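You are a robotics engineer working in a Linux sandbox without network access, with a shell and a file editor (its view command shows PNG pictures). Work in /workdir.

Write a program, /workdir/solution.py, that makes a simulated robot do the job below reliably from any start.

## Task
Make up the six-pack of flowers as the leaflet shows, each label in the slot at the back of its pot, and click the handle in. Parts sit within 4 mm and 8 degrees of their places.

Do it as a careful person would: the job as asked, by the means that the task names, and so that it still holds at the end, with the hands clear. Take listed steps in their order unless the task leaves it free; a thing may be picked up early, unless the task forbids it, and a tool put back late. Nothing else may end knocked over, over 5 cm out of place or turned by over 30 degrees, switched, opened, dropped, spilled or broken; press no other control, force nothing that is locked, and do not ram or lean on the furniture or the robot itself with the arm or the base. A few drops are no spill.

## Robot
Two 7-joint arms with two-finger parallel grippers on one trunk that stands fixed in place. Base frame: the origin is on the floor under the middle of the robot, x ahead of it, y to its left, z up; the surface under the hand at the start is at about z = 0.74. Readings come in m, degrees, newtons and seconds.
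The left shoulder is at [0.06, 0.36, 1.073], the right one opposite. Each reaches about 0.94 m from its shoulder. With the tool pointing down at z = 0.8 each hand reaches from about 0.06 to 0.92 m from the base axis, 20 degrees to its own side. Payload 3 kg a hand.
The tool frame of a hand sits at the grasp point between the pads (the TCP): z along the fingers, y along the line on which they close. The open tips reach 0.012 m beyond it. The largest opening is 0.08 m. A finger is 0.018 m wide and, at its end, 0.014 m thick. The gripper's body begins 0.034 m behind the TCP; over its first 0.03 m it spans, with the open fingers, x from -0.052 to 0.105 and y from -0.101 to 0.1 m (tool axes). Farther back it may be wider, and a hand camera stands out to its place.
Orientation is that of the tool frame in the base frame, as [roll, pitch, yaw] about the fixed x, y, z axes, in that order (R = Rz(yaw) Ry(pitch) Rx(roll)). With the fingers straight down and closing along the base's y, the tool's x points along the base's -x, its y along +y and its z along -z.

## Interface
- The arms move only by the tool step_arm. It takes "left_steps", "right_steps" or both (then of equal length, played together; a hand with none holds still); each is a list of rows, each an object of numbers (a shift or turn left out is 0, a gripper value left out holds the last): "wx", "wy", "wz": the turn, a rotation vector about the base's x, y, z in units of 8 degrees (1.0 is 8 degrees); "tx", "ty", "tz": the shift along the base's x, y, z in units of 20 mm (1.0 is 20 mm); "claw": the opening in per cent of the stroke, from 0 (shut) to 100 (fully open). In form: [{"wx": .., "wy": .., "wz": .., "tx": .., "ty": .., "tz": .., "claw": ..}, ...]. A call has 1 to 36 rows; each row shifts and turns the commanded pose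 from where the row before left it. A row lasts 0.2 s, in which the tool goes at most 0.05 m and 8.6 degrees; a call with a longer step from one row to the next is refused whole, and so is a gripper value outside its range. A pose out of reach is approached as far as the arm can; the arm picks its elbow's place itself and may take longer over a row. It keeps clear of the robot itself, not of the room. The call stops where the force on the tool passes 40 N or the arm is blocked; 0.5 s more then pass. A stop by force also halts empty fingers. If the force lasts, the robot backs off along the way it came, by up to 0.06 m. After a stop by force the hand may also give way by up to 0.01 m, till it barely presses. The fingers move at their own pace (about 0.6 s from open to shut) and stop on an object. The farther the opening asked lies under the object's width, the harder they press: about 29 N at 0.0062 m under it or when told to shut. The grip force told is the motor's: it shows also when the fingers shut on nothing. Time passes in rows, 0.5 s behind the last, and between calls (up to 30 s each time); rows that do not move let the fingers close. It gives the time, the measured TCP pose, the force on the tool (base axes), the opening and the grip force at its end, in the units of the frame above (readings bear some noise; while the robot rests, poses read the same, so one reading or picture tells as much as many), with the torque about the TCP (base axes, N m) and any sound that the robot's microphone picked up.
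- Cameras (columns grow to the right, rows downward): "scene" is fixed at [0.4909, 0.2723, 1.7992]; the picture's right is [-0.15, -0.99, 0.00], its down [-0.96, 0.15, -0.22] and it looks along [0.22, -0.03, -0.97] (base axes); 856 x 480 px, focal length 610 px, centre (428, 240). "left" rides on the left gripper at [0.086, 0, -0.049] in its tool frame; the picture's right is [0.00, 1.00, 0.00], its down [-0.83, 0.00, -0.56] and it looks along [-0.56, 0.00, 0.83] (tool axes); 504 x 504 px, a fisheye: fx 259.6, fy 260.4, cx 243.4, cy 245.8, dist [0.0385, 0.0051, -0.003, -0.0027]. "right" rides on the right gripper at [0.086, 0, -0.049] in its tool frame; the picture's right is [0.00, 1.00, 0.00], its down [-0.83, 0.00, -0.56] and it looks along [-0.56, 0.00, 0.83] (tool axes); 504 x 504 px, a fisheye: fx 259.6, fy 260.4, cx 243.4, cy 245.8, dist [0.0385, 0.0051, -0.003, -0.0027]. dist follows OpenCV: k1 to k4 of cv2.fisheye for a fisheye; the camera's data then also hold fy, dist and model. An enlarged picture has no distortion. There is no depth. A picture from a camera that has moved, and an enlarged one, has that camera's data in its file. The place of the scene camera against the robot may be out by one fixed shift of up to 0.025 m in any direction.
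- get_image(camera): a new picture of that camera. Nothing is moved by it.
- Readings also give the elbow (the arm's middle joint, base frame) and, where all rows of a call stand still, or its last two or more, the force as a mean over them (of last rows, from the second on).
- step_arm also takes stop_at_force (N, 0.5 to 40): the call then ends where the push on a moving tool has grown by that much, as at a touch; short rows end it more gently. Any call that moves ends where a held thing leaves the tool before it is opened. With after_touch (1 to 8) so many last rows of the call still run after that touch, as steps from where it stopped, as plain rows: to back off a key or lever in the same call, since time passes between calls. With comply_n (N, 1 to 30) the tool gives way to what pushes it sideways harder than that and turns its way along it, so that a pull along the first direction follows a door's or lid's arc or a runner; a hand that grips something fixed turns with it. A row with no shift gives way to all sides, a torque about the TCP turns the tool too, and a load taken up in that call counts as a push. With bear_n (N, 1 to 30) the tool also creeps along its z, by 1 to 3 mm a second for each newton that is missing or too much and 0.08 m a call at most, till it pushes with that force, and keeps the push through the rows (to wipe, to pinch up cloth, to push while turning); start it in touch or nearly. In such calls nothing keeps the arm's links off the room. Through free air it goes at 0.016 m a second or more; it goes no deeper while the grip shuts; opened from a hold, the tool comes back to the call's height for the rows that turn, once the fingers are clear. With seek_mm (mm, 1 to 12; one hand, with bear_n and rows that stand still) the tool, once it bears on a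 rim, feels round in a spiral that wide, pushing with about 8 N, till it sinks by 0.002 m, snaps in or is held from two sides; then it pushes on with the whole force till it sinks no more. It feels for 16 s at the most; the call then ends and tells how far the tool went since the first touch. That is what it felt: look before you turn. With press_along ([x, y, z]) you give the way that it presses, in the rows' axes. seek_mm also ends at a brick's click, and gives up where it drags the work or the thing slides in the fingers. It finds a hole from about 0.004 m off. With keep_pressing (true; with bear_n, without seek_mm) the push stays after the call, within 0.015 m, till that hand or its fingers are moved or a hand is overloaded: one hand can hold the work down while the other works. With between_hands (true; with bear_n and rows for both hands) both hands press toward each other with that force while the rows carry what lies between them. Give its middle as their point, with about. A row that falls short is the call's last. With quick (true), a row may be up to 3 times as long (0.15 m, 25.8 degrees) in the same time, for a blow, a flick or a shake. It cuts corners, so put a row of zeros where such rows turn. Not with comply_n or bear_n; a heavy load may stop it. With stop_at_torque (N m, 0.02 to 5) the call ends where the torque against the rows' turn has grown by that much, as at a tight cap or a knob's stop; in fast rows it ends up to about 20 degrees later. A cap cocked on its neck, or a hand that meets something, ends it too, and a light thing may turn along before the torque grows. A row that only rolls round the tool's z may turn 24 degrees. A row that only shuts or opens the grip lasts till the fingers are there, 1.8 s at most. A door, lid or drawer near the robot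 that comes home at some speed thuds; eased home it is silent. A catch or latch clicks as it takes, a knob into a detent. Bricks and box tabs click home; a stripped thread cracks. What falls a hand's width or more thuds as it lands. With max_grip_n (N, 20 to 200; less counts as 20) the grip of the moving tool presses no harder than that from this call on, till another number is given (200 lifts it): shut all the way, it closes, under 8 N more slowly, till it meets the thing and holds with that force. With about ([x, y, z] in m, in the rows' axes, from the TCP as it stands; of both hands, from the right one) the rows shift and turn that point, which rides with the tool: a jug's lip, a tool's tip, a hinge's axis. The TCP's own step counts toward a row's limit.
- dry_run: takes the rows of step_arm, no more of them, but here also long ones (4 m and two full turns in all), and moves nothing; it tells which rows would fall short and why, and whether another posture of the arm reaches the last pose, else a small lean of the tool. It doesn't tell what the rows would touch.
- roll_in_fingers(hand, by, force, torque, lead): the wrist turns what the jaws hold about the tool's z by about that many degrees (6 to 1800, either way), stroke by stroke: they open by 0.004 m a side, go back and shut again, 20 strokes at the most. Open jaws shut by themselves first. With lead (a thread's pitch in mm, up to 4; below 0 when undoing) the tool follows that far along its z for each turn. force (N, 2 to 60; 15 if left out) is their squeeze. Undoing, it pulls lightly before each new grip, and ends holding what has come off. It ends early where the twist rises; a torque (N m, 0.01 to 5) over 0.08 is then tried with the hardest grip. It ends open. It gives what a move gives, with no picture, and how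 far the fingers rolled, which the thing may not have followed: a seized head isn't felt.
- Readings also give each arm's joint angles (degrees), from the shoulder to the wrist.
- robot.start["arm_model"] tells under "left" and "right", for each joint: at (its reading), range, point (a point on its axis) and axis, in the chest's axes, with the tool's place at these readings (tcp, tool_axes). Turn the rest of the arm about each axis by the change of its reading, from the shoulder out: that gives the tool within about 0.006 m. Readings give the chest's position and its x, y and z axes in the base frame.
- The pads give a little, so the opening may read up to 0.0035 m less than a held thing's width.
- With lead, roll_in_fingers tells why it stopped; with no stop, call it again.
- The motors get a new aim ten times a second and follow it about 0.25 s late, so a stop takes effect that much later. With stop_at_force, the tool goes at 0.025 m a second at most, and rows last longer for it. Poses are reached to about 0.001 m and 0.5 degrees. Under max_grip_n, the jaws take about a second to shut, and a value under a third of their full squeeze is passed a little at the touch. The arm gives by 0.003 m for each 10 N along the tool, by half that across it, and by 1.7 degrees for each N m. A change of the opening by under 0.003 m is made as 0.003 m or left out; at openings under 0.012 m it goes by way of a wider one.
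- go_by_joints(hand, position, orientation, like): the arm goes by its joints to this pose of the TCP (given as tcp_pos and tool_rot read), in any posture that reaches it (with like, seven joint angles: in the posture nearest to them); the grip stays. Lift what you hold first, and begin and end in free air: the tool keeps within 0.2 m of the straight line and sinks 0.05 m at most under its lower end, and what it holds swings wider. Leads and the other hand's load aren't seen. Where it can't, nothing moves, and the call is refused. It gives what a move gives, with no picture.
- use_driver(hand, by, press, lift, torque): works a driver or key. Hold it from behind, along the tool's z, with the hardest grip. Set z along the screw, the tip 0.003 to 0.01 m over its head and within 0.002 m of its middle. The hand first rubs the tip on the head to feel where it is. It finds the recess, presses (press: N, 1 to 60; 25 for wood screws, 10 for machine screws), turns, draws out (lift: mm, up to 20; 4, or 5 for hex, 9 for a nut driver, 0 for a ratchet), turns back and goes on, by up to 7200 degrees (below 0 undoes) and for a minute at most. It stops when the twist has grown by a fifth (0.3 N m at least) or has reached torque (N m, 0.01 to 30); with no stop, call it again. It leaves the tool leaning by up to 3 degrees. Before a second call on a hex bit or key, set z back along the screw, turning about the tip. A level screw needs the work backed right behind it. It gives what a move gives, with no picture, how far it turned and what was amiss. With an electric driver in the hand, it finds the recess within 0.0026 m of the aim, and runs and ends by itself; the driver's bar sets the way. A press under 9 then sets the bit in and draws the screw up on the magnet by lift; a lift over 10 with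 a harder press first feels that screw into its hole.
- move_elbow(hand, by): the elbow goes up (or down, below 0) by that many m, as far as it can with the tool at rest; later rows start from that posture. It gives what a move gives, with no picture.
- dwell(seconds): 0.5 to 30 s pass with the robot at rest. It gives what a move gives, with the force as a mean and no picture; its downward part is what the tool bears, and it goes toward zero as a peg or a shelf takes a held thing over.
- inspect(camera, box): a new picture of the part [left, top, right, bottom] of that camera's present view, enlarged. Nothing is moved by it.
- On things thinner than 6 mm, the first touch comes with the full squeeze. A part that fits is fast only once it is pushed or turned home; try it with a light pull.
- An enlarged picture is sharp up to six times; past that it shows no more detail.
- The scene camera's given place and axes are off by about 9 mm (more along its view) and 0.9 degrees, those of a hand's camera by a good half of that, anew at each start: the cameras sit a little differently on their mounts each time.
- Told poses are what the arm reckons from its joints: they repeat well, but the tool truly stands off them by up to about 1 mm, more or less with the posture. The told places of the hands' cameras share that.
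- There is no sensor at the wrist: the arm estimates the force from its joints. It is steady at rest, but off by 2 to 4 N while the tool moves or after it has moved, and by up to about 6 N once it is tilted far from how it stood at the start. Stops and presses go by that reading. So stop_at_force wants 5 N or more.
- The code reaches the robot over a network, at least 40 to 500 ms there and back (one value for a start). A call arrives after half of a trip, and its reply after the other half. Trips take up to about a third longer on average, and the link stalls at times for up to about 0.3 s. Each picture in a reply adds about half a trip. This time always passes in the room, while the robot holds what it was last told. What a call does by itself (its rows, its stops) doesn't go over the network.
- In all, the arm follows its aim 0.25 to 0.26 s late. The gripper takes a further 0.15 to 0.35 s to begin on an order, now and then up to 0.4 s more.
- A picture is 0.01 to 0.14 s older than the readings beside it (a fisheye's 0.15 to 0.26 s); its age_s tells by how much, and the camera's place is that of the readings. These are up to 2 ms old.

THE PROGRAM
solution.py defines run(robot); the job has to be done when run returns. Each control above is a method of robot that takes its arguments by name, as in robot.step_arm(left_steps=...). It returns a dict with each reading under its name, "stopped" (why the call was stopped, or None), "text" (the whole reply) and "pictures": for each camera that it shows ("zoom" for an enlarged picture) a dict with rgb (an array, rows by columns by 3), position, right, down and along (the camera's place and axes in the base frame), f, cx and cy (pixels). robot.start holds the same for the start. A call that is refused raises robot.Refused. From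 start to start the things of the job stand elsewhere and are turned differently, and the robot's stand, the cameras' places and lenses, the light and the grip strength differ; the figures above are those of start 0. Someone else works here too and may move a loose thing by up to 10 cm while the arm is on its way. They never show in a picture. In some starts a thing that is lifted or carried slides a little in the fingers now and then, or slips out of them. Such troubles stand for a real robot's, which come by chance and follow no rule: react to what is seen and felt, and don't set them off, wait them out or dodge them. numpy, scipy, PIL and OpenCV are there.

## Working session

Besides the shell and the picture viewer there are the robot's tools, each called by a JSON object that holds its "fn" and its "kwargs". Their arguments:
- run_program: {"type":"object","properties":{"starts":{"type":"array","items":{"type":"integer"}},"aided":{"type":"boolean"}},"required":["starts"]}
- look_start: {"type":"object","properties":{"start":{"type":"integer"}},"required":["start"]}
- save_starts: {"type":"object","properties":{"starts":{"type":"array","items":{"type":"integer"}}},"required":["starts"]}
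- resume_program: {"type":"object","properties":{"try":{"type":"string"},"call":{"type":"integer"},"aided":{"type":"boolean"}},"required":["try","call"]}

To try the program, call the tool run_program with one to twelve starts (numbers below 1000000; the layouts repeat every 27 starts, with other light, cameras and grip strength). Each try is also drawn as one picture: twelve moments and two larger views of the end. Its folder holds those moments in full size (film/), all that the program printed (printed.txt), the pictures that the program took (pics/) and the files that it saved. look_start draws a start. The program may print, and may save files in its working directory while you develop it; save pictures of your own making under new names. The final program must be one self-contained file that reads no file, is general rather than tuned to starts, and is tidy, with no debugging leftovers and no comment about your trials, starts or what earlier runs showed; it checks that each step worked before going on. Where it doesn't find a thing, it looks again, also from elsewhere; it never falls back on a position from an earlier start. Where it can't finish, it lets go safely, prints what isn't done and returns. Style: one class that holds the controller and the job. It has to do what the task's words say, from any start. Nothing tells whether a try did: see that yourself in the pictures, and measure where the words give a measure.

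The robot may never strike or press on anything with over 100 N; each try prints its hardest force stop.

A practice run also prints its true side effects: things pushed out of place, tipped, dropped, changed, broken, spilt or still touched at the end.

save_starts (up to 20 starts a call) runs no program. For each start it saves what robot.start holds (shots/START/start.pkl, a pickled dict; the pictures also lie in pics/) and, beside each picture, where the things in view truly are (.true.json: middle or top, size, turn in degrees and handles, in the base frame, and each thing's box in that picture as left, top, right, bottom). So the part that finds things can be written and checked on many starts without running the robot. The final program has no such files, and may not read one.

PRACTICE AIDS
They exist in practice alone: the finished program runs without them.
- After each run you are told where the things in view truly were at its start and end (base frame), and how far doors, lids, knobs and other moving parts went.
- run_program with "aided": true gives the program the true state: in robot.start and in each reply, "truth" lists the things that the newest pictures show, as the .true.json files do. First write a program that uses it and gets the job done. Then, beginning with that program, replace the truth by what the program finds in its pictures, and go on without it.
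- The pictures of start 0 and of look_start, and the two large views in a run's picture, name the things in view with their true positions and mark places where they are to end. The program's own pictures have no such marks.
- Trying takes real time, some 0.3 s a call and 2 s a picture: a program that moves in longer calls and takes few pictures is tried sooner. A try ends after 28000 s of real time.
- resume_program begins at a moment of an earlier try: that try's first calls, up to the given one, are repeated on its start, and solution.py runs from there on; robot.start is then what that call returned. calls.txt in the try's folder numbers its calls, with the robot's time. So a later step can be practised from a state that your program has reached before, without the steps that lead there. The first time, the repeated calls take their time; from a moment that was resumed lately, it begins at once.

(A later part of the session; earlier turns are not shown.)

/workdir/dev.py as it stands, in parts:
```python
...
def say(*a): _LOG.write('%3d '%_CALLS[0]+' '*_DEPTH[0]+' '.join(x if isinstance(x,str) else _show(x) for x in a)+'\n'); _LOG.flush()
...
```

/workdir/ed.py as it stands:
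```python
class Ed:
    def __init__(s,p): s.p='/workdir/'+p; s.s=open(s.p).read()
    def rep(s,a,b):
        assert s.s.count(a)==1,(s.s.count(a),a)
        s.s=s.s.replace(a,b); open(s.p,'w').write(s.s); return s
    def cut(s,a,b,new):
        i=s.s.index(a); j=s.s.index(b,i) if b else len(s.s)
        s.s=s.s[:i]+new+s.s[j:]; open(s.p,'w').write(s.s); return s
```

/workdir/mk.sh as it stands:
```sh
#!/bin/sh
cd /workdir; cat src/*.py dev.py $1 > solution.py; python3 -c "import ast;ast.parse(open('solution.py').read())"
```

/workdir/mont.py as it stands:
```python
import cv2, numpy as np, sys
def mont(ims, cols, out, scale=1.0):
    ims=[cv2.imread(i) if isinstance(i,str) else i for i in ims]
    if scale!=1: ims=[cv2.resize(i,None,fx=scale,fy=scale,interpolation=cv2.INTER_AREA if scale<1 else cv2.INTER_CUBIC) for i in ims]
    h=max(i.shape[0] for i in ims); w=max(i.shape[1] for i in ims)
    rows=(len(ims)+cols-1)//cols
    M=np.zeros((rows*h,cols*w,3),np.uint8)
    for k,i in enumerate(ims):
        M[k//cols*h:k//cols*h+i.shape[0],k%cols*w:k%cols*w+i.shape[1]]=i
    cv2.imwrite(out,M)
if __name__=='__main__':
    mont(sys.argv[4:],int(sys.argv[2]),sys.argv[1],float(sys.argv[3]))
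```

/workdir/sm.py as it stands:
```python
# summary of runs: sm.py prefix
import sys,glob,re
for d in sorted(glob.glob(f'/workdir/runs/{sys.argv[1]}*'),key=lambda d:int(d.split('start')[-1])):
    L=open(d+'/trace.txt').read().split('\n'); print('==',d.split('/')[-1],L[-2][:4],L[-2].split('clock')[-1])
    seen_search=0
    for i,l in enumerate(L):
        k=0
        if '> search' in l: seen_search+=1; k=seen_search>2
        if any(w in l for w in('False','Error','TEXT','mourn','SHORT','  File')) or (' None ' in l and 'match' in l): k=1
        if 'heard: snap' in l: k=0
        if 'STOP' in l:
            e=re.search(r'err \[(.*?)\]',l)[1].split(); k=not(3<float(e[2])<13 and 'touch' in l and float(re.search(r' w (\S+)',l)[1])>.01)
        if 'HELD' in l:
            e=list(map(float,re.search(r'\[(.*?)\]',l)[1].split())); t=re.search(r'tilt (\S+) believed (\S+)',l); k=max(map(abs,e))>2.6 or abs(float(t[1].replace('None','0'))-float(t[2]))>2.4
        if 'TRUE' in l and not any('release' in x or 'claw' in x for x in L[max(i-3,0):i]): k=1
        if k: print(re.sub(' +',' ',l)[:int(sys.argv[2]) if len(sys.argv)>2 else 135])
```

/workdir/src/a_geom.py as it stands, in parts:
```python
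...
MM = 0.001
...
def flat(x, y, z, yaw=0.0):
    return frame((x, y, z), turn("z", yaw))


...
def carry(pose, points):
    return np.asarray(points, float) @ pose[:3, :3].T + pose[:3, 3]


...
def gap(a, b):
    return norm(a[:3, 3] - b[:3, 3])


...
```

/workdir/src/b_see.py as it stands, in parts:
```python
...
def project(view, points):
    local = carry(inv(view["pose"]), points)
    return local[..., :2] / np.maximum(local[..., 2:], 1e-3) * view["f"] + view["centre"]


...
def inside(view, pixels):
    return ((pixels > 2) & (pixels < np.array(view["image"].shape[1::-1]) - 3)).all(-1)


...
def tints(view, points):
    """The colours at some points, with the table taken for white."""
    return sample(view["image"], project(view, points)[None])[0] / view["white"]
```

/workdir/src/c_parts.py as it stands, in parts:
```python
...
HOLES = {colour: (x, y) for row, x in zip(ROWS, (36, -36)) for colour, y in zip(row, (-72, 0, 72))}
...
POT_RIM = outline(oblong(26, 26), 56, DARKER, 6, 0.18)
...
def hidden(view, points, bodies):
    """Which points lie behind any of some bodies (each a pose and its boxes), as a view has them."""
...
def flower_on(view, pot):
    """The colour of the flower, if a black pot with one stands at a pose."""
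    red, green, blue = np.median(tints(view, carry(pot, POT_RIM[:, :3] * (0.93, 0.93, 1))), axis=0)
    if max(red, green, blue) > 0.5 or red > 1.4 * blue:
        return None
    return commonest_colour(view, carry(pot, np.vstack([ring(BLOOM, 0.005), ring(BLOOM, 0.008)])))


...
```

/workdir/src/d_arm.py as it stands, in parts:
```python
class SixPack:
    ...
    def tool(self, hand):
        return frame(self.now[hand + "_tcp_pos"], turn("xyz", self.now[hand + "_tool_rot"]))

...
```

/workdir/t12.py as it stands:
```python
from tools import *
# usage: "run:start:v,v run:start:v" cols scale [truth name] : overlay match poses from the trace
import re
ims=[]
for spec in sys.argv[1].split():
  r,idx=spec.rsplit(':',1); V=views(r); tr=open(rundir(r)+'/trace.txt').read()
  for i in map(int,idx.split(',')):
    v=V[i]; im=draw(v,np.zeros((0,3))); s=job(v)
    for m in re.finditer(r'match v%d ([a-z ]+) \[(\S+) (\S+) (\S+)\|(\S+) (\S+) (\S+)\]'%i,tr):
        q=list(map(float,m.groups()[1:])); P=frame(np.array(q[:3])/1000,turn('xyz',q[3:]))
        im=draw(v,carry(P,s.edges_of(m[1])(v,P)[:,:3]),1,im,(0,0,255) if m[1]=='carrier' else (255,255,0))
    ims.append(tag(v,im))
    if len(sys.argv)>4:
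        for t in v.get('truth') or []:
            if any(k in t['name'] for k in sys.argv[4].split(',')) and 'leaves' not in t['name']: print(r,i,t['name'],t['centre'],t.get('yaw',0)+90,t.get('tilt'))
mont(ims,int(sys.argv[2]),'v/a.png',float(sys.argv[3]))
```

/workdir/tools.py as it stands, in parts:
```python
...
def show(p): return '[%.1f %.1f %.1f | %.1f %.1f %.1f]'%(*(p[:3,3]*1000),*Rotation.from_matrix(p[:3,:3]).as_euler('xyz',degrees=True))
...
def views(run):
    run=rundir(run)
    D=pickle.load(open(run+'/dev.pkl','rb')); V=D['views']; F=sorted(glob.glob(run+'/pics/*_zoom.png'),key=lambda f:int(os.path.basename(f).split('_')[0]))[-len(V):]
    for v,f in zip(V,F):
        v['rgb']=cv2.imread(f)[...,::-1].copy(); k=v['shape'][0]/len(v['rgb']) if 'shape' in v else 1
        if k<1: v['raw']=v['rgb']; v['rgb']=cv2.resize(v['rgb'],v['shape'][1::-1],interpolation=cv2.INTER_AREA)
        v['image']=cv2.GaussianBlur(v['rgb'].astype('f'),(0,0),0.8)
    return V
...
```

```bash
cd /workdir && cat > t15.py <<'E'
from tools import *
import re
R=[]
for st in range(6):
    V=views(f'018:{st}')
    for i,v in enumerate(V):
        if v['held']: continue
        for t in v['truth'] or []:
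            if not t['name'].endswith('flower'): continue
            P=flat(*t['centre'][:2],t['centre'][2]-.028,t['yaw']+90)
            if i<9 or not inside(v,project(v,carry(P,POT_RIM[:,:3]))).all() or hidden(v,carry(P,POT_RIM[:,:3]),[v['bodies'][v['hand']]]).any(): continue
            for k in (.93,):
                c=np.median(tints(v,carry(P,POT_RIM[:,:3]*(k,k,1))),axis=0); R.append([c.max(),c[0]/c[2],c[0]-c[2],v['f']/gap(v['pose'],P)])
    v=[v for v in V if 'deck' in v['done'] and not v['held'] and v['f']/gap(v['pose'],v['at']['carrier'])<1500 and inside(v,project(v,v['at']['carrier'][:3,3]))]
    for w in v[:2]:
        print(st,w['n'],[np.median(tints(w,carry(w['at']['carrier']@flat(x*MM,y*MM,.033-.056),POT_RIM[:,:3])),axis=0).round(2) for x,y in list(HOLES.values())[3:]])
R=np.array(R)
for sel in (R[:,3]<1500,R[:,3]>1500): print(sel.sum(),'\n',np.percentile(R[sel],[0,50,95,99,100],axis=0))
E
python3 t15.py
```

```text
0 31 [array([0.84, 0.65, 0.45], dtype=float32), array([0.89, 0.71, 0.48], dtype=float32), array([0.89, 0.71, 0.49], dtype=float32)]
0 32 [array([0.19, 0.19, 0.2 ], dtype=float32), array([0.87, 0.74, 0.49], dtype=float32), array([0.94, 0.74, 0.48], dtype=float32)]
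1 34 [array([0.91, 0.72, 0.48], dtype=float32), array([1.03, 0.82, 0.55], dtype=float32), array([1.09, 0.85, 0.55], dtype=float32)]
1 35 [array([0.83, 0.67, 0.46], dtype=float32), array([1.  , 0.79, 0.54], dtype=float32), array([1.06, 0.82, 0.54], dtype=float32)]
2 45 [array([1.53, 1.19, 0.78], dtype=float32), array([1.48, 1.16, 0.79], dtype=float32), array([1.53, 1.16, 0.75], dtype=float32)]
2 46 [array([1.36, 1.06, 0.68], dtype=float32), array([1.35, 1.05, 0.68], dtype=float32), array([1.29, 1.03, 0.67], dtype=float32)]
3 35 [array([1.2 , 0.94, 0.66], dtype=float32), array([1.29, 1.03, 0.72], dtype=float32), array([1.43, 1.14, 0.79], dtype=float32)]
3 36 [array([1.2 , 0.92, 0.61], dtype=float32), array([1.28, 0.99, 0.65], dtype=float32), array([1.37, 1.09, 0.76], dtype=float32)]
5 22 [array([1.12, 0.89, 0.61], dtype=float32), array([1.18, 0.97, 0.64], dtype=float32), array([1.21, 1.01, 0.67], dtype=float32)]
5 23 [array([1.14, 0.91, 0.62], dtype=float32), array([1.17, 0.96, 0.64], dtype=float32), array([1.12, 0.93, 0.64], dtype=float32)]
512 
 [[  0.124   0.897  -0.037 539.805]
 [  0.244   1.101   0.019 702.657]
 [  0.366   1.607   0.099 935.998]
 [  0.441   1.814   0.123 947.265]
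 [  0.52    1.937   0.24  995.62 ]]
92 
 [[   0.052    0.79    -0.056 2965.705]
 [   0.155    1.119    0.016 3431.045]
 [   0.35     1.854    0.089 3572.934]
 [   0.398    2.317    0.132 3671.021]
 [   0.443    2.878    0.168 3674.98 ]]
```

```bash
cd /workdir && python3 - <<'E'
from ed import Ed
Ed('src/c_parts.py').rep('if max(red, green, blue) > 0.5 or red > 1.4 * blue:','if max(red, green, blue) > 0.55 or red - blue > 0.17:')
E
./mk.sh
```

```text
(no output)
```

{"fn": "run_program", "kwargs": {"starts": [60,61,62,63], "aided": true}}

```text
start 60: the program ran to its end; ended at 634 s after 283 calls; force stops 0; side effects: none; picture: runs/021_start60/film.png
truly, at the start (base frame, m): plant carrier middle [0.749, 0.237, 0.758], turned -99.0 degrees; pot deck middle [0.662, 0.547, 0.758], turned -93.0 degrees; red flower middle [0.834, -0.045, 0.768], turned -79.0 degrees; red label middle [0.594, -0.108, 0.78], turned -78.0 degrees; yellow flower middle [0.758, -0.182, 0.768], turned -72.0 degrees; yellow label middle [0.655, -0.152, 0.78], turned -78.0 degrees; purple flower middle [0.67, 0.04, 0.768], turned -58.0 degrees; purple label middle [0.632, -0.044, 0.78], turned -78.0 degrees; white flower middle [0.896, -0.166, 0.768], turned -120.0 degrees; white label middle [0.608, -0.162, 0.78], turned -78.0 degrees; orange flower middle [0.754, -0.09, 0.768], turned -69.0 degrees; orange label middle [0.585, -0.054, 0.78], turned -78.0 degrees; pink flower middle [0.831, 0.034, 0.768], turned -83.0 degrees; pink label middle [0.643, -0.098, 0.78], turned -78.0 degrees; carrier handle middle [0.822, 0.55, 0.819], turned -88.0 degrees; yellow flower leaves middle [0.754, -0.181, 0.822], turned to 0.0 degrees (shut 0.0, open 75.0)
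truly, at the end (base frame, m): plant carrier middle [0.75, 0.238, 0.758], turned -99.0 degrees; pot deck middle [0.75, 0.238, 0.771], turned -99.0 degrees; red flower middle [0.797, 0.303, 0.773], turned -100.0 degrees; red label middle [0.814, 0.3, 0.809], turned -99.0 degrees; yellow flower middle [0.785, 0.232, 0.773], turned -99.0 degrees; yellow label middle [0.803, 0.229, 0.809], turned -99.0 degrees; purple flower middle [0.774, 0.162, 0.773], turned -99.0 degrees; purple label middle [0.791, 0.158, 0.809], turned -99.0 degrees; white flower middle [0.726, 0.316, 0.773], turned -99.0 degrees; white label middle [0.743, 0.313, 0.809], turned -99.0 degrees; orange flower middle [0.715, 0.244, 0.773], turned -99.0 degrees; orange label middle [0.733, 0.241, 0.809], turned -99.0 degrees; pink flower middle [0.704, 0.174, 0.773], turned -99.0 degrees; pink label middle [0.721, 0.171, 0.809], turned -98.0 degrees; carrier handle middle [0.75, 0.238, 0.82], turned -99.0 degrees; deck rest middle [0.662, 0.547, 0.748], turned -93.0 degrees
truly, parts that move: yellow flower leaves turns from 0 (shut) to 75 (open) degrees: 0 at the start, 0 to 0 on the way, 0 at the end; purple flower leaves turns from 0 (shut) to 75 (open) degrees: -0 at the start, -0 to -0 on the way, -0 at the end; orange flower leaves turns from 0 (shut) to 75 (open) degrees: -0 at the start, -0 to -0 on the way, -0 at the end; red flower leaves turns from 0 (shut) to 75 (open) degrees: 0 at the start, 0 to 0 on the way, 0 at the end; pink flower leaves turns from 0 (shut) to 75 (open) degrees: -0 at the start, -0 to 2.2 on the way, -0 at the end; white flower leaves turns from 0 (shut) to 75 (open) degrees: -0 at the start, -0 to -0 on the way, -0 at the end

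start 61: the program ran to its end; ended at 283 s after 81 calls; force stops 0; side effects: pack deck is still touched; picture: runs/021_start61/film.png
truly, at the start (base frame, m): plant carrier middle [0.715, 0.201, 0.758], turned -107.0 degrees; pot deck middle [0.635, 0.51, 0.758], turned -100.0 degrees; red flower middle [0.833, -0.083, 0.768], turned -101.0 degrees; red label middle [0.592, -0.089, 0.78], turned -84.0 degrees; yellow flower middle [0.735, -0.193, 0.768], turned -107.0 degrees; yellow label middle [0.649, -0.138, 0.78], turned -84.0 degrees; purple flower middle [0.758, 0.015, 0.768], turned -91.0 degrees; purple label middle [0.636, -0.029, 0.78], turned -84.0 degrees; white flower middle [0.828, -0.203, 0.768], turned -66.0 degrees; white label middle [0.601, -0.143, 0.78], turned -84.0 degrees; orange flower middle [0.751, -0.063, 0.768], turned -83.0 degrees; orange label middle [0.589, -0.034, 0.78], turned -84.0 degrees; pink flower middle [0.844, 0.004, 0.768], turned -90.0 degrees; pink label middle [0.643, -0.083, 0.78], turned -84.0 degrees; carrier handle middle [0.809, 0.51, 0.819], turned -78.0 degrees; yellow flower leaves middle [0.733, -0.191, 0.822], turned to 0.0 degrees (shut 0.0, open 75.0)
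truly, at the end (base frame, m): plant carrier middle [0.715, 0.201, 0.758], turned -107.0 degrees; pot deck middle [0.61, 0.599, 1.055], turned -108.0 degrees; red flower middle [0.833, -0.083, 0.768], turned -101.0 degrees; red label middle [0.592, -0.089, 0.78], turned -84.0 degrees; yellow flower middle [0.735, -0.193, 0.768], turned -107.0 degrees; yellow label middle [0.649, -0.138, 0.78], turned -84.0 degrees; purple flower middle [0.758, 0.015, 0.768], turned -91.0 degrees; purple label middle [0.636, -0.029, 0.78], turned -84.0 degrees; white flower middle [0.828, -0.203, 0.768], turned -66.0 degrees; white label middle [0.601, -0.143, 0.78], turned -84.0 degrees; orange flower middle [0.751, -0.063, 0.768], turned -83.0 degrees; orange label middle [0.589, -0.034, 0.78], turned -84.0 degrees; pink flower middle [0.844, 0.004, 0.768], turned -90.0 degrees; pink label middle [0.643, -0.083, 0.78], turned -84.0 degrees; carrier handle middle [0.809, 0.51, 0.819], turned -78.0 degrees; deck rest middle [0.635, 0.51, 0.748], turned -100.0 degrees
truly, parts that move: yellow flower leaves turns from 0 (shut) to 75 (open) degrees: 0 at the start, 0 to 0 on the way, 0 at the end; purple flower leaves turns from 0 (shut) to 75 (open) degrees: -0 at the start, -0 to -0 on the way, -0 at the end
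 not be put in its place")
RuntimeError: the deck could not be put in its place

start 62: the program ran to its end; ended at 667 s after 263 calls; force stops 0; side effects: none; picture: runs/021_start62/film.png
truly, at the start (base frame, m): plant carrier middle [0.746, 0.193, 0.758], turned -87.0 degrees; pot deck middle [0.671, 0.544, 0.758], turned -105.0 degrees; red flower middle [0.907, -0.08, 0.768], turned -81.0 degrees; red label middle [0.601, -0.063, 0.78], turned -85.0 degrees; yellow flower middle [0.708, -0.206, 0.768], turned -79.0 degrees; yellow label middle [0.657, -0.113, 0.78], turned -85.0 degrees; purple flower middle [0.721, 0.015, 0.768], turned -85.0 degrees; purple label middle [0.647, -0.003, 0.78], turned -85.0 degrees; white flower middle [0.792, -0.204, 0.768], turned -75.0 degrees; white label middle [0.609, -0.117, 0.78], turned -85.0 degrees; orange flower middle [0.758, -0.072, 0.768], turned -74.0 degrees; orange label middle [0.599, -0.008, 0.78], turned -85.0 degrees; pink flower middle [0.88, 0.012, 0.768], turned -103.0 degrees; pink label middle [0.652, -0.058, 0.78], turned -85.0 degrees; carrier handle middle [0.904, 0.406, 0.819], turned -89.0 degrees; yellow flower leaves middle [0.704, -0.205, 0.822], turned to 0.0 degrees (shut 0.0, open 75.0)
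truly, at the end (base frame, m): plant carrier middle [0.746, 0.193, 0.758], turned -87.0 degrees; pot deck middle [0.746, 0.193, 0.771], turned -87.0 degrees; red flower middle [0.779, 0.266, 0.773], turned -87.0 degrees; red label middle [0.601, -0.063, 0.78], turned -85.0 degrees; yellow flower middle [0.708, -0.206, 0.768], turned -79.0 degrees; yellow label middle [0.657, -0.113, 0.78], turned -85.0 degrees; purple flower middle [0.785, 0.123, 0.773], turned -87.0 degrees; purple label middle [0.647, -0.003, 0.78], turned -85.0 degrees; white flower middle [0.792, -0.204, 0.768], turned -75.0 degrees; white label middle [0.609, -0.117, 0.78], turned -85.0 degrees; orange flower middle [0.758, -0.072, 0.768], turned -74.0 degrees; orange label middle [0.599, -0.008, 0.78], turned -85.0 degrees; pink flower middle [0.589, 0.113, 0.768], turned -101.0 degrees; pink label middle [0.652, -0.058, 0.78], turned -85.0 degrees; carrier handle middle [0.904, 0.406, 0.819], turned -89.0 degrees; orange flower leaves middle [0.754, -0.074, 0.821], turned to -0.0 degrees (shut 0.0, open 75.0)
truly, parts that move: yellow flower leaves turns from 0 (shut) to 75 (open) degrees: 0 at the start, 0 to 0 on the way, 0 at the end; purple flower leaves turns from 0 (shut) to 75 (open) degrees: -0 at the start, -0 to -0 on the way, 0 at the end; pink flower leaves turns from 0 (shut) to 75 (open) degrees: -0 at the start, -0 to -0 on the way, -0 at the end; red flower leaves turns from 0 (shut) to 75 (open) degrees: 0 at the start, 0 to 0 on the way, 0 at the end; orange flower leaves turns from 0 (shut) to 75 (open) degrees: -0 at the start, -0 to -0 on the way, -0 at the end
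t the remaining pots")
RuntimeError: no way was found to set the remaining pots

start 63: the program ran to its end; ended at 661 s after 323 calls; force stops 0; side effects: none; picture: runs/021_start63/film.png
truly, at the start (base frame, m): plant carrier middle [0.779, 0.223, 0.758], turned -96.0 degrees; pot deck middle [0.667, 0.496, 0.758], turned -100.0 degrees; red flower middle [0.847, -0.079, 0.768], turned -87.0 degrees; red label middle [0.605, -0.082, 0.78], turned -108.0 degrees; yellow flower middle [0.745, -0.173, 0.768], turned -106.0 degrees; yellow label middle [0.636, -0.151, 0.78], turned -108.0 degrees; purple flower middle [0.631, 0.113, 0.768], turned -58.0 degrees; purple label middle [0.671, -0.046, 0.78], turned -108.0 degrees; white flower middle [0.885, -0.162, 0.768], turned -78.0 degrees; white label middle [0.591, -0.135, 0.78], turned -108.0 degrees; orange flower middle [0.757, -0.08, 0.768], turned -83.0 degrees; orange label middle [0.625, -0.031, 0.78], turned -108.0 degrees; pink flower middle [0.824, -0.001, 0.768], turned -86.0 degrees; pink label middle [0.653, -0.098, 0.78], turned -108.0 degrees; carrier handle middle [0.83, 0.54, 0.819], turned -82.0 degrees; yellow flower leaves middle [0.742, -0.17, 0.822], turned to 0.0 degrees (shut 0.0, open 75.0)
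truly, at the end (base frame, m): plant carrier middle [0.779, 0.223, 0.758], turned -96.0 degrees; pot deck middle [0.779, 0.224, 0.771], turned -96.0 degrees; red flower middle [0.822, 0.292, 0.773], turned -96.0 degrees; red label middle [0.839, 0.29, 0.809], turned -96.0 degrees; yellow flower middle [0.815, 0.219, 0.773], turned -97.0 degrees; yellow label middle [0.83, 0.217, 0.809], turned -97.0 degrees; purple flower middle [0.807, 0.147, 0.773], turned -96.0 degrees; purple label middle [0.823, 0.146, 0.809], turned -97.0 degrees; white flower middle [0.752, 0.299, 0.773], turned -96.0 degrees; white label middle [0.768, 0.298, 0.809], turned -97.0 degrees; orange flower middle [0.743, 0.227, 0.773], turned -97.0 degrees; orange label middle [0.76, 0.225, 0.809], turned -97.0 degrees; pink flower middle [0.735, 0.157, 0.773], turned -97.0 degrees; pink label middle [0.752, 0.156, 0.809], turned -96.0 degrees; carrier handle middle [0.779, 0.223, 0.82], turned -96.0 degrees; deck rest middle [0.667, 0.496, 0.748], turned -100.0 degrees
truly, parts that move: yellow flower leaves turns from 0 (shut) to 75 (open) degrees: 0 at the start, 0 to 0 on the way, 0 at the end; purple flower leaves turns from 0 (shut) to 75 (open) degrees: -0 at the start, -0 to -0 on the way, -0 at the end; pink flower leaves turns from 0 (shut) to 75 (open) degrees: -0 at the start, -0.5 to 1.1 on the way, -0 at the end; orange flower leaves turns from 0 (shut) to 75 (open) degrees: -0 at the start, -0 to -0 on the way, -0 at the end; red flower leaves turns from 0 (shut) to 75 (open) degrees: 0 at the start, 0 to 0 on the way, 0 at the end; white flower leaves turns from 0 (shut) to 75 (open) degrees: -0 at the start, -0 to -0 on the way, -0 at the end
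```

```bash
cd /workdir && python3 sm.py 021 140 > /tmp/o.txt; awk '/==/{n=0} n++<22' /tmp/o.txt; sed -n '/lay_deck/,$p' runs/021_start61/trace.txt | head -30 | cut -c1-130
```

```text
== 021_start60 283   634.2
282 move left SHORT [750.3 238.0 934.8|154.7 -0.8 81.0] err [ 0. -0.9 -13.7] F [-3.4 1.3 0.8] w 0.0402 
== 021_start61  81   282.4
 32 match v12 carrier None 0.00
 32 > search (carrier)
 36 < lay_deck False
 41 match v15 carrier None 0.00
 41 > search (carrier)
 45 < lay_deck False
 50 match v18 carrier None 0.00
 50 > search (carrier)
 54 < lay_deck False
 59 match v21 carrier None 0.00
 59 > search (carrier)
 63 < lay_deck False
 68 match v24 carrier None 0.00
 68 > search (carrier)
 72 < lay_deck False
 77 match v27 carrier None 0.00
 77 > search (carrier)
 81 < lay_deck False
 81 Error RuntimeError('the deck could not be put in its place')
== 021_start62 263   667.4
100 move left SHORT [707.9 -44.1 919.3|179.8 -31.4 7.7] err [ 26.1 165.6 50.3] F [-0.9 -0.3 1.9] w 0.07 
102 move left SHORT [708.2 -44.0 919.8|179.8 -31.5 7.6] err [ 26.4 165.7 50.8] F [-1.1 0. 1.1] w 0.07 
104 move left SHORT [708.2 -44.0 919.8|179.8 -31.5 7.6] err [ 25.2 166. 50.8] F [-1.1 -0.1 1.1] w 0.07 
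106 move left SHORT [708.2 -44.0 919.8|179.8 -31.5 7.6] err [ 25.2 166. 50.8] F [-1.1 0.3 1. ] w 0.07 
107 move left SHORT [708.2 -44.0 919.8|179.8 -31.5 7.6] err [ 20. 165.1 85.8] F [-1.1 0. 1. ] w 0.0669 
107 < take_pot False
107 > search (yellow pink orange white)
113 move left SHORT [667.8 -52.6 935.2|176.9 -25.9 17.0] err [-14.5 157.1 66.2] F [-1.4 0.2 2.1] w 0.07 
115 move left SHORT [668.5 -53.5 934.6|176.8 -25.9 17.1] err [-13.8 156.2 65.6] F [-1.4 -0.2 3.1] w 0.07 
117 move left SHORT [668.3 -53.4 934.6|176.9 -25.9 17.0] err [-14.9 156.2 65.6] F [-1.6 0.1 3.3] w 0.07 
119 move left SHORT [668.2 -53.3 934.4|176.9 -25.9 17.0] err [-15. 156.3 65.4] F [-0.9 -0.4 3. ] w 0.07 
120 move left SHORT [668.2 -53.3 934.4|176.9 -25.9 17.0] err [-20.2 155.4 100.4] F [-0.9 -0.2 2.9] w 0.0669 
120 < take_pot False
120 > search (yellow pink orange white)
126 move left SHORT [669.4 -52.7 936.4|177.0 -26.0 17.0] err [-13.1 157.2 67.4] F [-2. 0.7 2.7] w 0.07 
128 move left SHORT [669.2 -52.8 936.6|177.0 -26.0 16.9] err [-13.3 157.1 67.6] F [-2. 0.6 2.6] w 0.07 
130 move left SHORT [669.2 -52.8 936.6|177.0 -26.0 16.9] err [-13.7 157.3 67.6] F [-1.9 0.4 2.6] w 0.07 
132 move left SHORT [669.2 -52.8 936.6|177.0 -26.0 16.9] err [-13.7 157.3 67.6] F [-2.1 0.8 2.5] w 0.07 
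133 move left SHORT [668.7 -53.4 936.4|177.0 -26.0 16.9] err [-19.4 155.8 102.4] F [-1.5 0.9 2.1] w 0.0669 
133 < take_pot False
133 > search (yellow pink orange white)
== 021_start63 323   660.5
 62 match v24 yellow slot None 0.23
 62 match v24 yellow slot None 0.28
 62 match v24 yellow slot None 0.18
 62 match v24 yellow slot None 0.25
133 TRUE red flower [0.773, 0.022, 0.768] -14 tilt 0 was [0.851, -0.016, 0.768]
133 match v46 red None 0.04
133 < take_pot False
133 > search (red pink orange white)
316 HELD handle true-believed(tool) [2.8 1.2 0.3] tilt 1 believed 0.1 w 0.0174
317 HELD handle true-believed(tool) [2.8 1.2 0.3] tilt 1 believed 0.1 w 0.0174
322 move left SHORT [778.9 224.1 934.4|154.6 -0.7 83.8] err [ -0.1 0.7 -14.2] F [-2.5 -1.6 -2.4] w 0.0404 
 22 > lay_deck
 25  match v10 deck [634.6 510.6 756.3|-0.0 0.0 -10.0] 1.00
 28  claw left 0 -> 0.0242
 30    HELD deck true-believed(tool) [-0.4 -0.1 -0.3] tilt 0 believed 0.2 w 0.0242
 30  match v11 deck [715.3 201.0 838.7|-0.1 -0.1 -17.4] 0.91
 30  match v11 carrier [715.1 201.3 740.0|-0.0 0.0 -17.5] 0.92
 31  > line_up 0.01
 32     HELD deck true-believed(tool) [-0.3  0.5  0.4] tilt 0 believed 0.1 w 0.0242
 32   match v12 deck [715.0 201.2 785.2|-0.1 -0.1 -17.4] 0.82
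 32   match v12 carrier None 0.00
 32  > search (carrier)
 34   elbow left [9.6, 11.7, -35.3, 107.8, 7.3, 62.9, -136.0]
 36     HELD deck true-believed(tool) [-0.1 -0.1 -0.2] tilt 0 believed 0.2 w 0.0242
 36   match v13 carrier [714.6 200.1 740.0|-0.0 -0.0 -17.6] 0.95
 36  < search v13
 36 < lay_deck False
 36 > lay_deck
 39    HELD deck true-believed(tool) [ 0.3 -0.3  0.1] tilt 0 believed 0.1 w 0.0242
 39  match v14 deck [714.7 199.4 839.7|-0.1 0.1 -17.7] 0.61
 39  match v14 carrier [714.7 200.1 740.1|0.0 0.0 -17.5] 0.93
 40  > line_up 0.01
 41     HELD deck true-believed(tool) [-0.4 -0.3  0.1] tilt 0 believed 0.2 w 0.0242
 41   match v15 deck [714.7 200.8 784.8|0.1 0.1 -17.7] 0.90
 41   match v15 carrier None 0.00
 41  > search (carrier)
 43   elbow left [10.9, 11.8, -36.9, 107.7, 8.0, 63.0, -136.7]
 45     HELD deck true-believed(tool) [0.1 0.3 0.5] tilt 0 believed 0.0 w 0.0242
 45   match v16 carrier [714.0 200.4 740.0|-0.0 -0.0 -17.6] 0.95
 45  < search v16
 45 < lay_deck False
```

```bash
cd /workdir && python3 t12.py "021:61:12 021:60:12,13 021:62:12 021:63:12,13" 3 0.7; for s in 60 62 63; do sed -n '/> lay_deck/,/< lay_deck/p' runs/021_start$s/trace.txt | grep -v HELD | tail -n +4 | cut -c1-100; done; cat > ex.py <<'E'
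def experiment(s):
    h='left'
    say(str(s.now[h+'_joint angles']),str(s.now[h+'_elbow']),s.tool(h),s.tool('right'))
    r=s.robot.dry_run(left_steps=[{'tx':-1.3,'ty':-8.3}]); say(r['text'][-600:])
E
python3 - <<'E'
from tools import *
V=views('021:62')
for v in V[30:40]: print(v['n'],v['hand'],show(v['tool']),v['joints'])
E
```

```text
 30  match v11 deck [748.4 237.7 838.8|0.0 -0.1 -9.0] 0.86
 30  match v11 carrier [749.6 237.7 740.0|-0.0 0.0 -9.1] 0.94
 31  > line_up 0.01
 32   match v12 deck [749.5 238.1 785.0|0.0 -0.0 -8.9] 0.90
 32   match v12 carrier [749.3 238.1 740.0|0.0 0.0 -9.1] 1.00
 34   match v13 deck [749.3 238.1 778.9|0.0 -0.0 -9.5] 0.90
 34   match v13 carrier [749.2 238.1 740.0|0.0 0.0 -9.2] 0.75
 36   match v14 deck [749.4 238.1 778.8|0.0 -0.0 -8.9] 0.90
 36   match v14 carrier [749.3 238.1 740.0|0.0 0.0 -9.2] 0.77
 36  < line_up [749.3 238.1 769.0|0.0 0.0 -9.2]
 38  match v15 deck [749.4 238.3 769.4|0.0 0.0 -9.0] 0.82
 38  match v15 carrier [749.4 238.2 740.3|-0.0 0.0 -9.1] 1.00
 39  claw left 0.04 -> 0.0402
 41  match v16 deck [749.9 238.6 771.1|0.9 -0.2 -9.0] 0.63
 41 < lay_deck True
 30  match v11 deck [745.5 192.8 839.5|0.1 0.1 2.6] 0.91
 30  match v11 carrier [746.7 193.3 740.0|0.0 -0.0 2.5] 0.53
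 31  > line_up 0.01
 32   match v12 deck [747.1 193.7 785.0|0.0 0.1 2.6] 0.88
 32   match v12 carrier [746.0 193.4 740.0|0.0 -0.0 2.5] 0.91
 34   match v13 deck [746.3 193.0 779.0|-0.0 0.1 2.6] 0.93
 34   match v13 carrier [746.0 193.5 740.0|0.0 -0.0 2.6] 0.55
 34  < line_up [746.0 193.5 769.0|0.0 0.0 2.6]
 36  match v14 deck [746.1 192.8 769.1|0.1 0.1 2.6] 0.91
 36  match v14 carrier [746.2 193.4 739.9|0.0 0.0 2.6] 0.96
 37  claw left 0.04 -> 0.0403
 39  match v15 deck [746.2 194.0 771.9|1.0 0.1 2.7] 0.65
 39 < lay_deck True
 32  match v12 deck [778.3 222.9 838.6|0.1 0.5 -6.5] 0.90
 32  match v12 carrier [778.9 222.9 740.1|0.0 0.0 -6.7] 1.00
 33  > line_up 0.01
 34   match v13 deck [778.4 222.8 784.9|-0.1 0.0 -6.5] 0.96
 34   match v13 carrier [778.6 223.2 740.0|0.0 0.0 -6.8] 0.95
 36   match v14 deck [779.1 224.0 779.0|-0.1 -0.0 -6.6] 0.98
 36   match v14 carrier [778.9 223.3 740.0|0.0 -0.0 -6.8] 0.77
 38   match v15 deck [779.1 222.3 779.2|-0.1 -0.0 -7.1] 0.96
 38   match v15 carrier [778.9 223.2 740.0|0.0 -0.0 -6.7] 0.77
 40   match v16 deck [778.5 223.5 778.7|0.2 -0.1 -6.8] 0.94
 40   match v16 carrier [778.9 223.2 740.0|0.0 0.0 -6.7] 0.77
 40  < line_up [778.9 223.2 769.0|0.0 0.0 -6.7]
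 42  match v17 deck [778.6 223.6 769.3|0.0 -0.1 -6.8] 0.90
 42  match v17 carrier [779.0 223.3 740.1|-0.0 0.0 -6.7] 0.94
 43  claw left 0.04 -> 0.0405
 45  match v18 deck [778.6 223.6 769.4|-0.1 0.0 -6.8] 0.86
 45 < lay_deck True
30 left [602.7 274.8 829.6 | -179.6 -35.2 -4.3] [145.0, -30.9, -143.2, 127.6, -128.1, 14.4, -66.7]
31 left [767.1 267.1 860.3 | 179.8 -34.8 2.8] [155.2, -44.1, -148.3, 102.4, -86.7, 18.4, -104.7]
32 left [767.1 267.1 860.3 | 179.8 -34.8 2.8] [155.2, -44.1, -148.3, 102.4, -86.7, 18.4, -104.7]
33 left [756.2 265.0 870.4 | 179.8 -34.8 2.8] [140.1, -50.8, -129.0, 105.3, -97.2, 30.2, -104.4]
34 left [708.2 -44.0 919.8 | 179.8 -31.5 7.6] [163.7, -87.4, -90.3, 89.0, -118.5, 84.6, -98.1]
35 right [695.4 -90.2 1112.5 | 180.0 -29.9 0.1] [30.9, 11.2, -6.8, 107.3, -18.5, 35.4, -142.9]
36 left [668.5 -53.5 934.6 | 176.8 -25.9 17.1] [163.7, -85.4, -88.3, 92.2, -111.3, 89.6, -87.9]
37 right [695.4 -90.0 1114.2 | -179.9 -30.0 -0.1] [32.5, 11.1, -8.5, 107.3, -18.1, 35.4, -143.0]
38 left [669.2 -52.8 936.6 | 177.0 -26.0 16.9] [163.9, -80.6, -92.0, 91.7, -106.8, 85.9, -87.1]
39 right [695.6 -89.9 1114.4 | 179.7 -29.8 0.2] [33.4, 11.3, -9.3, 106.9, -17.7, 35.9, -143.5]
```

View /workdir/v/a.png

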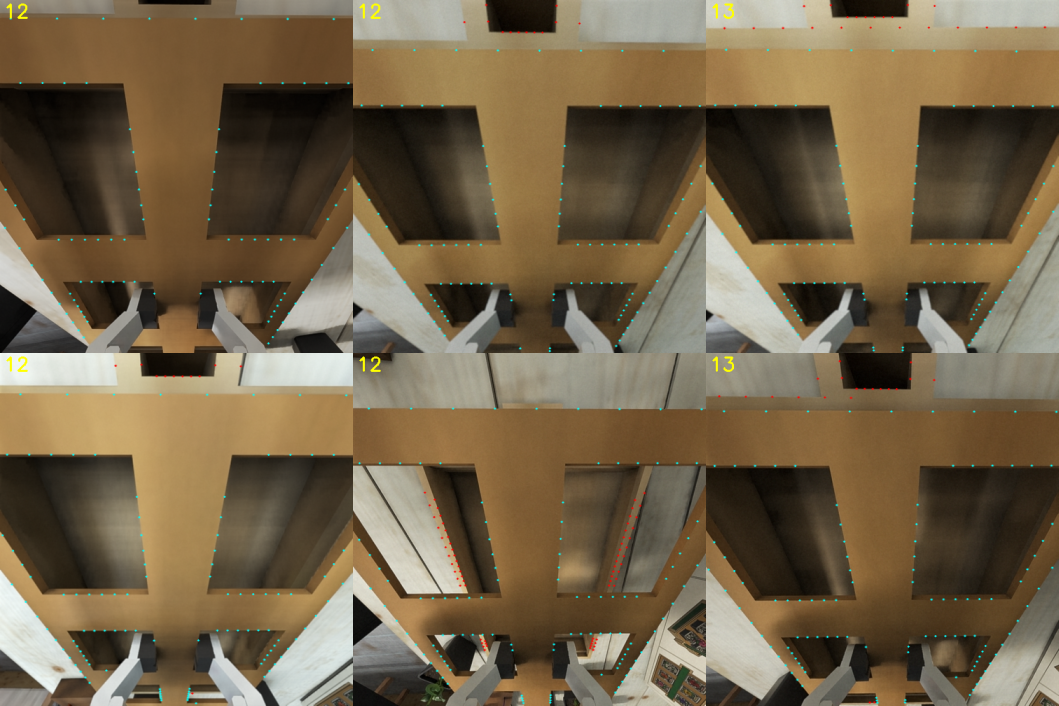

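```bash
cd /workdir && python3 - <<'E'
from tools import *
V=views('021:62')
for v in V[:31]:
    if v['n'] in (11,12,13,14,19,20,22,24): continue
    print(v['n'],v['hand'][0],(v['tool'][:3,3]*1000).round(),np.round(v['joints']).astype(int))
for s in (60,63):
    V=views(f'021:{s}'); print([(v['hand'][0],*np.round(v['joints'][:3]).astype(int).tolist()) for v in V if v['joints'][1]<12 or abs(v['joints'][2])>30][:30])
E
grep -c elbow runs/021*/trace.txt; sed -n '/take_pot/,$p' runs/021_start62/trace.txt | grep -E "> |elbow" | head -14 | cut -c1-120
```

```text
0 l [ 725.  301. 1114.] [   8    6   -2  115   -5   29 -171]
1 l [715. 192. 991.] [  18   18   -4  118  -21   16 -147]
2 l [743. 278. 976.] [ 17  30 -12  92   7  59 -87]
3 l [659. 194. 976.] [ 39  20 -25 109  10  54   9]
4 l [ 732.  443. 1116.] [   4    8  -12  112   10   30 -194]
5 r [ 730.  -85. 1114.] [  11   17   14   99  -26   39 -140]
6 r [719. 194. 990.] [  38   59   12   47  -37   56 -122]
7 r [713.  86. 976.] [ 29  57  11  44  -9  79 -53]
8 r [669. 145. 975.] [38 58  4 43 -3 79 11]
9 r [ 731.  -86. 1114.] [   7   18   18   98  -28   40 -139]
10 l [670. 545. 864.] [   6   33  -24  107   19   44 -133]
15 l [746. 193. 895.] [ 32  41 -22  88  18  55 -84]
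16 l [693.  14. 870.] [  45   39  -17  102  -13   20 -130]
17 l [698.  13. 834.] [  44   44  -16  100  -14   18 -129]
18 l [767. 122. 863.] [  30   42  -12   98   -7   18 -148]
21 l [857.  17. 865.] [  26   63   -4   63  -12   20 -158]
23 l [578. 116. 855.] [  52   27  -23  140    9  -18 -166]
25 r [884. -83. 865.] [  16   63    4   62  -22   22 -154]
26 r [889. -81. 830.] [  16   70    4   55  -22   22 -155]
27 r [608. 274. 855.] [  59   64  -11   57  -29   44 -101]
28 r [596. 274. 865.] [  60   61  -10   61  -31   45 -100]
29 l [596. 275. 865.] [ 152  -23 -150  129 -124    7  -66]
30 l [603. 275. 830.] [ 145  -31 -143  128 -128   14  -67]
[('l', -5, 6, 10), ('l', -11, 10, 0)]
[('l', 8, 6, -2), ('l', 49, 33, -33), ('l', 4, 5, 13)]
runs/021_start60/trace.txt:3
runs/021_start61/trace.txt:6
runs/021_start62/trace.txt:42
runs/021_start63/trace.txt:0
 39 > take_pot purple left None
 45  claw left 0 -> 0.0515
 45 > put_pot purple left None
 51  claw left 0.058 -> 0.0577
 53 > take_pot pink left [589.5 113.3 740.0|0.0 0.0 -11.4]
 59  claw left 0 -> 0.0518
 59 > put_pot pink left [589.5 113.3 740.0|0.0 0.0 -11.4]
 61  elbow left [52.4, 26.9, -23.0, 140.4, 9.3, -18.4, -166.3]
 65  claw left 0.058 -> 0.058
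 67 > take_pot red right [619.5 273.3 740.0|0.0 0.0 -4.0]
 69  elbow left [129.0, -10.4, -152.7, 120.4, -0.8, 41.1, -163.8]
 75  claw right 0 -> 0.0518
 75 > put_pot red right [619.5 273.3 740.0|0.0 0.0 -4.0]
 80  claw right 0.058 -> 0.058
```

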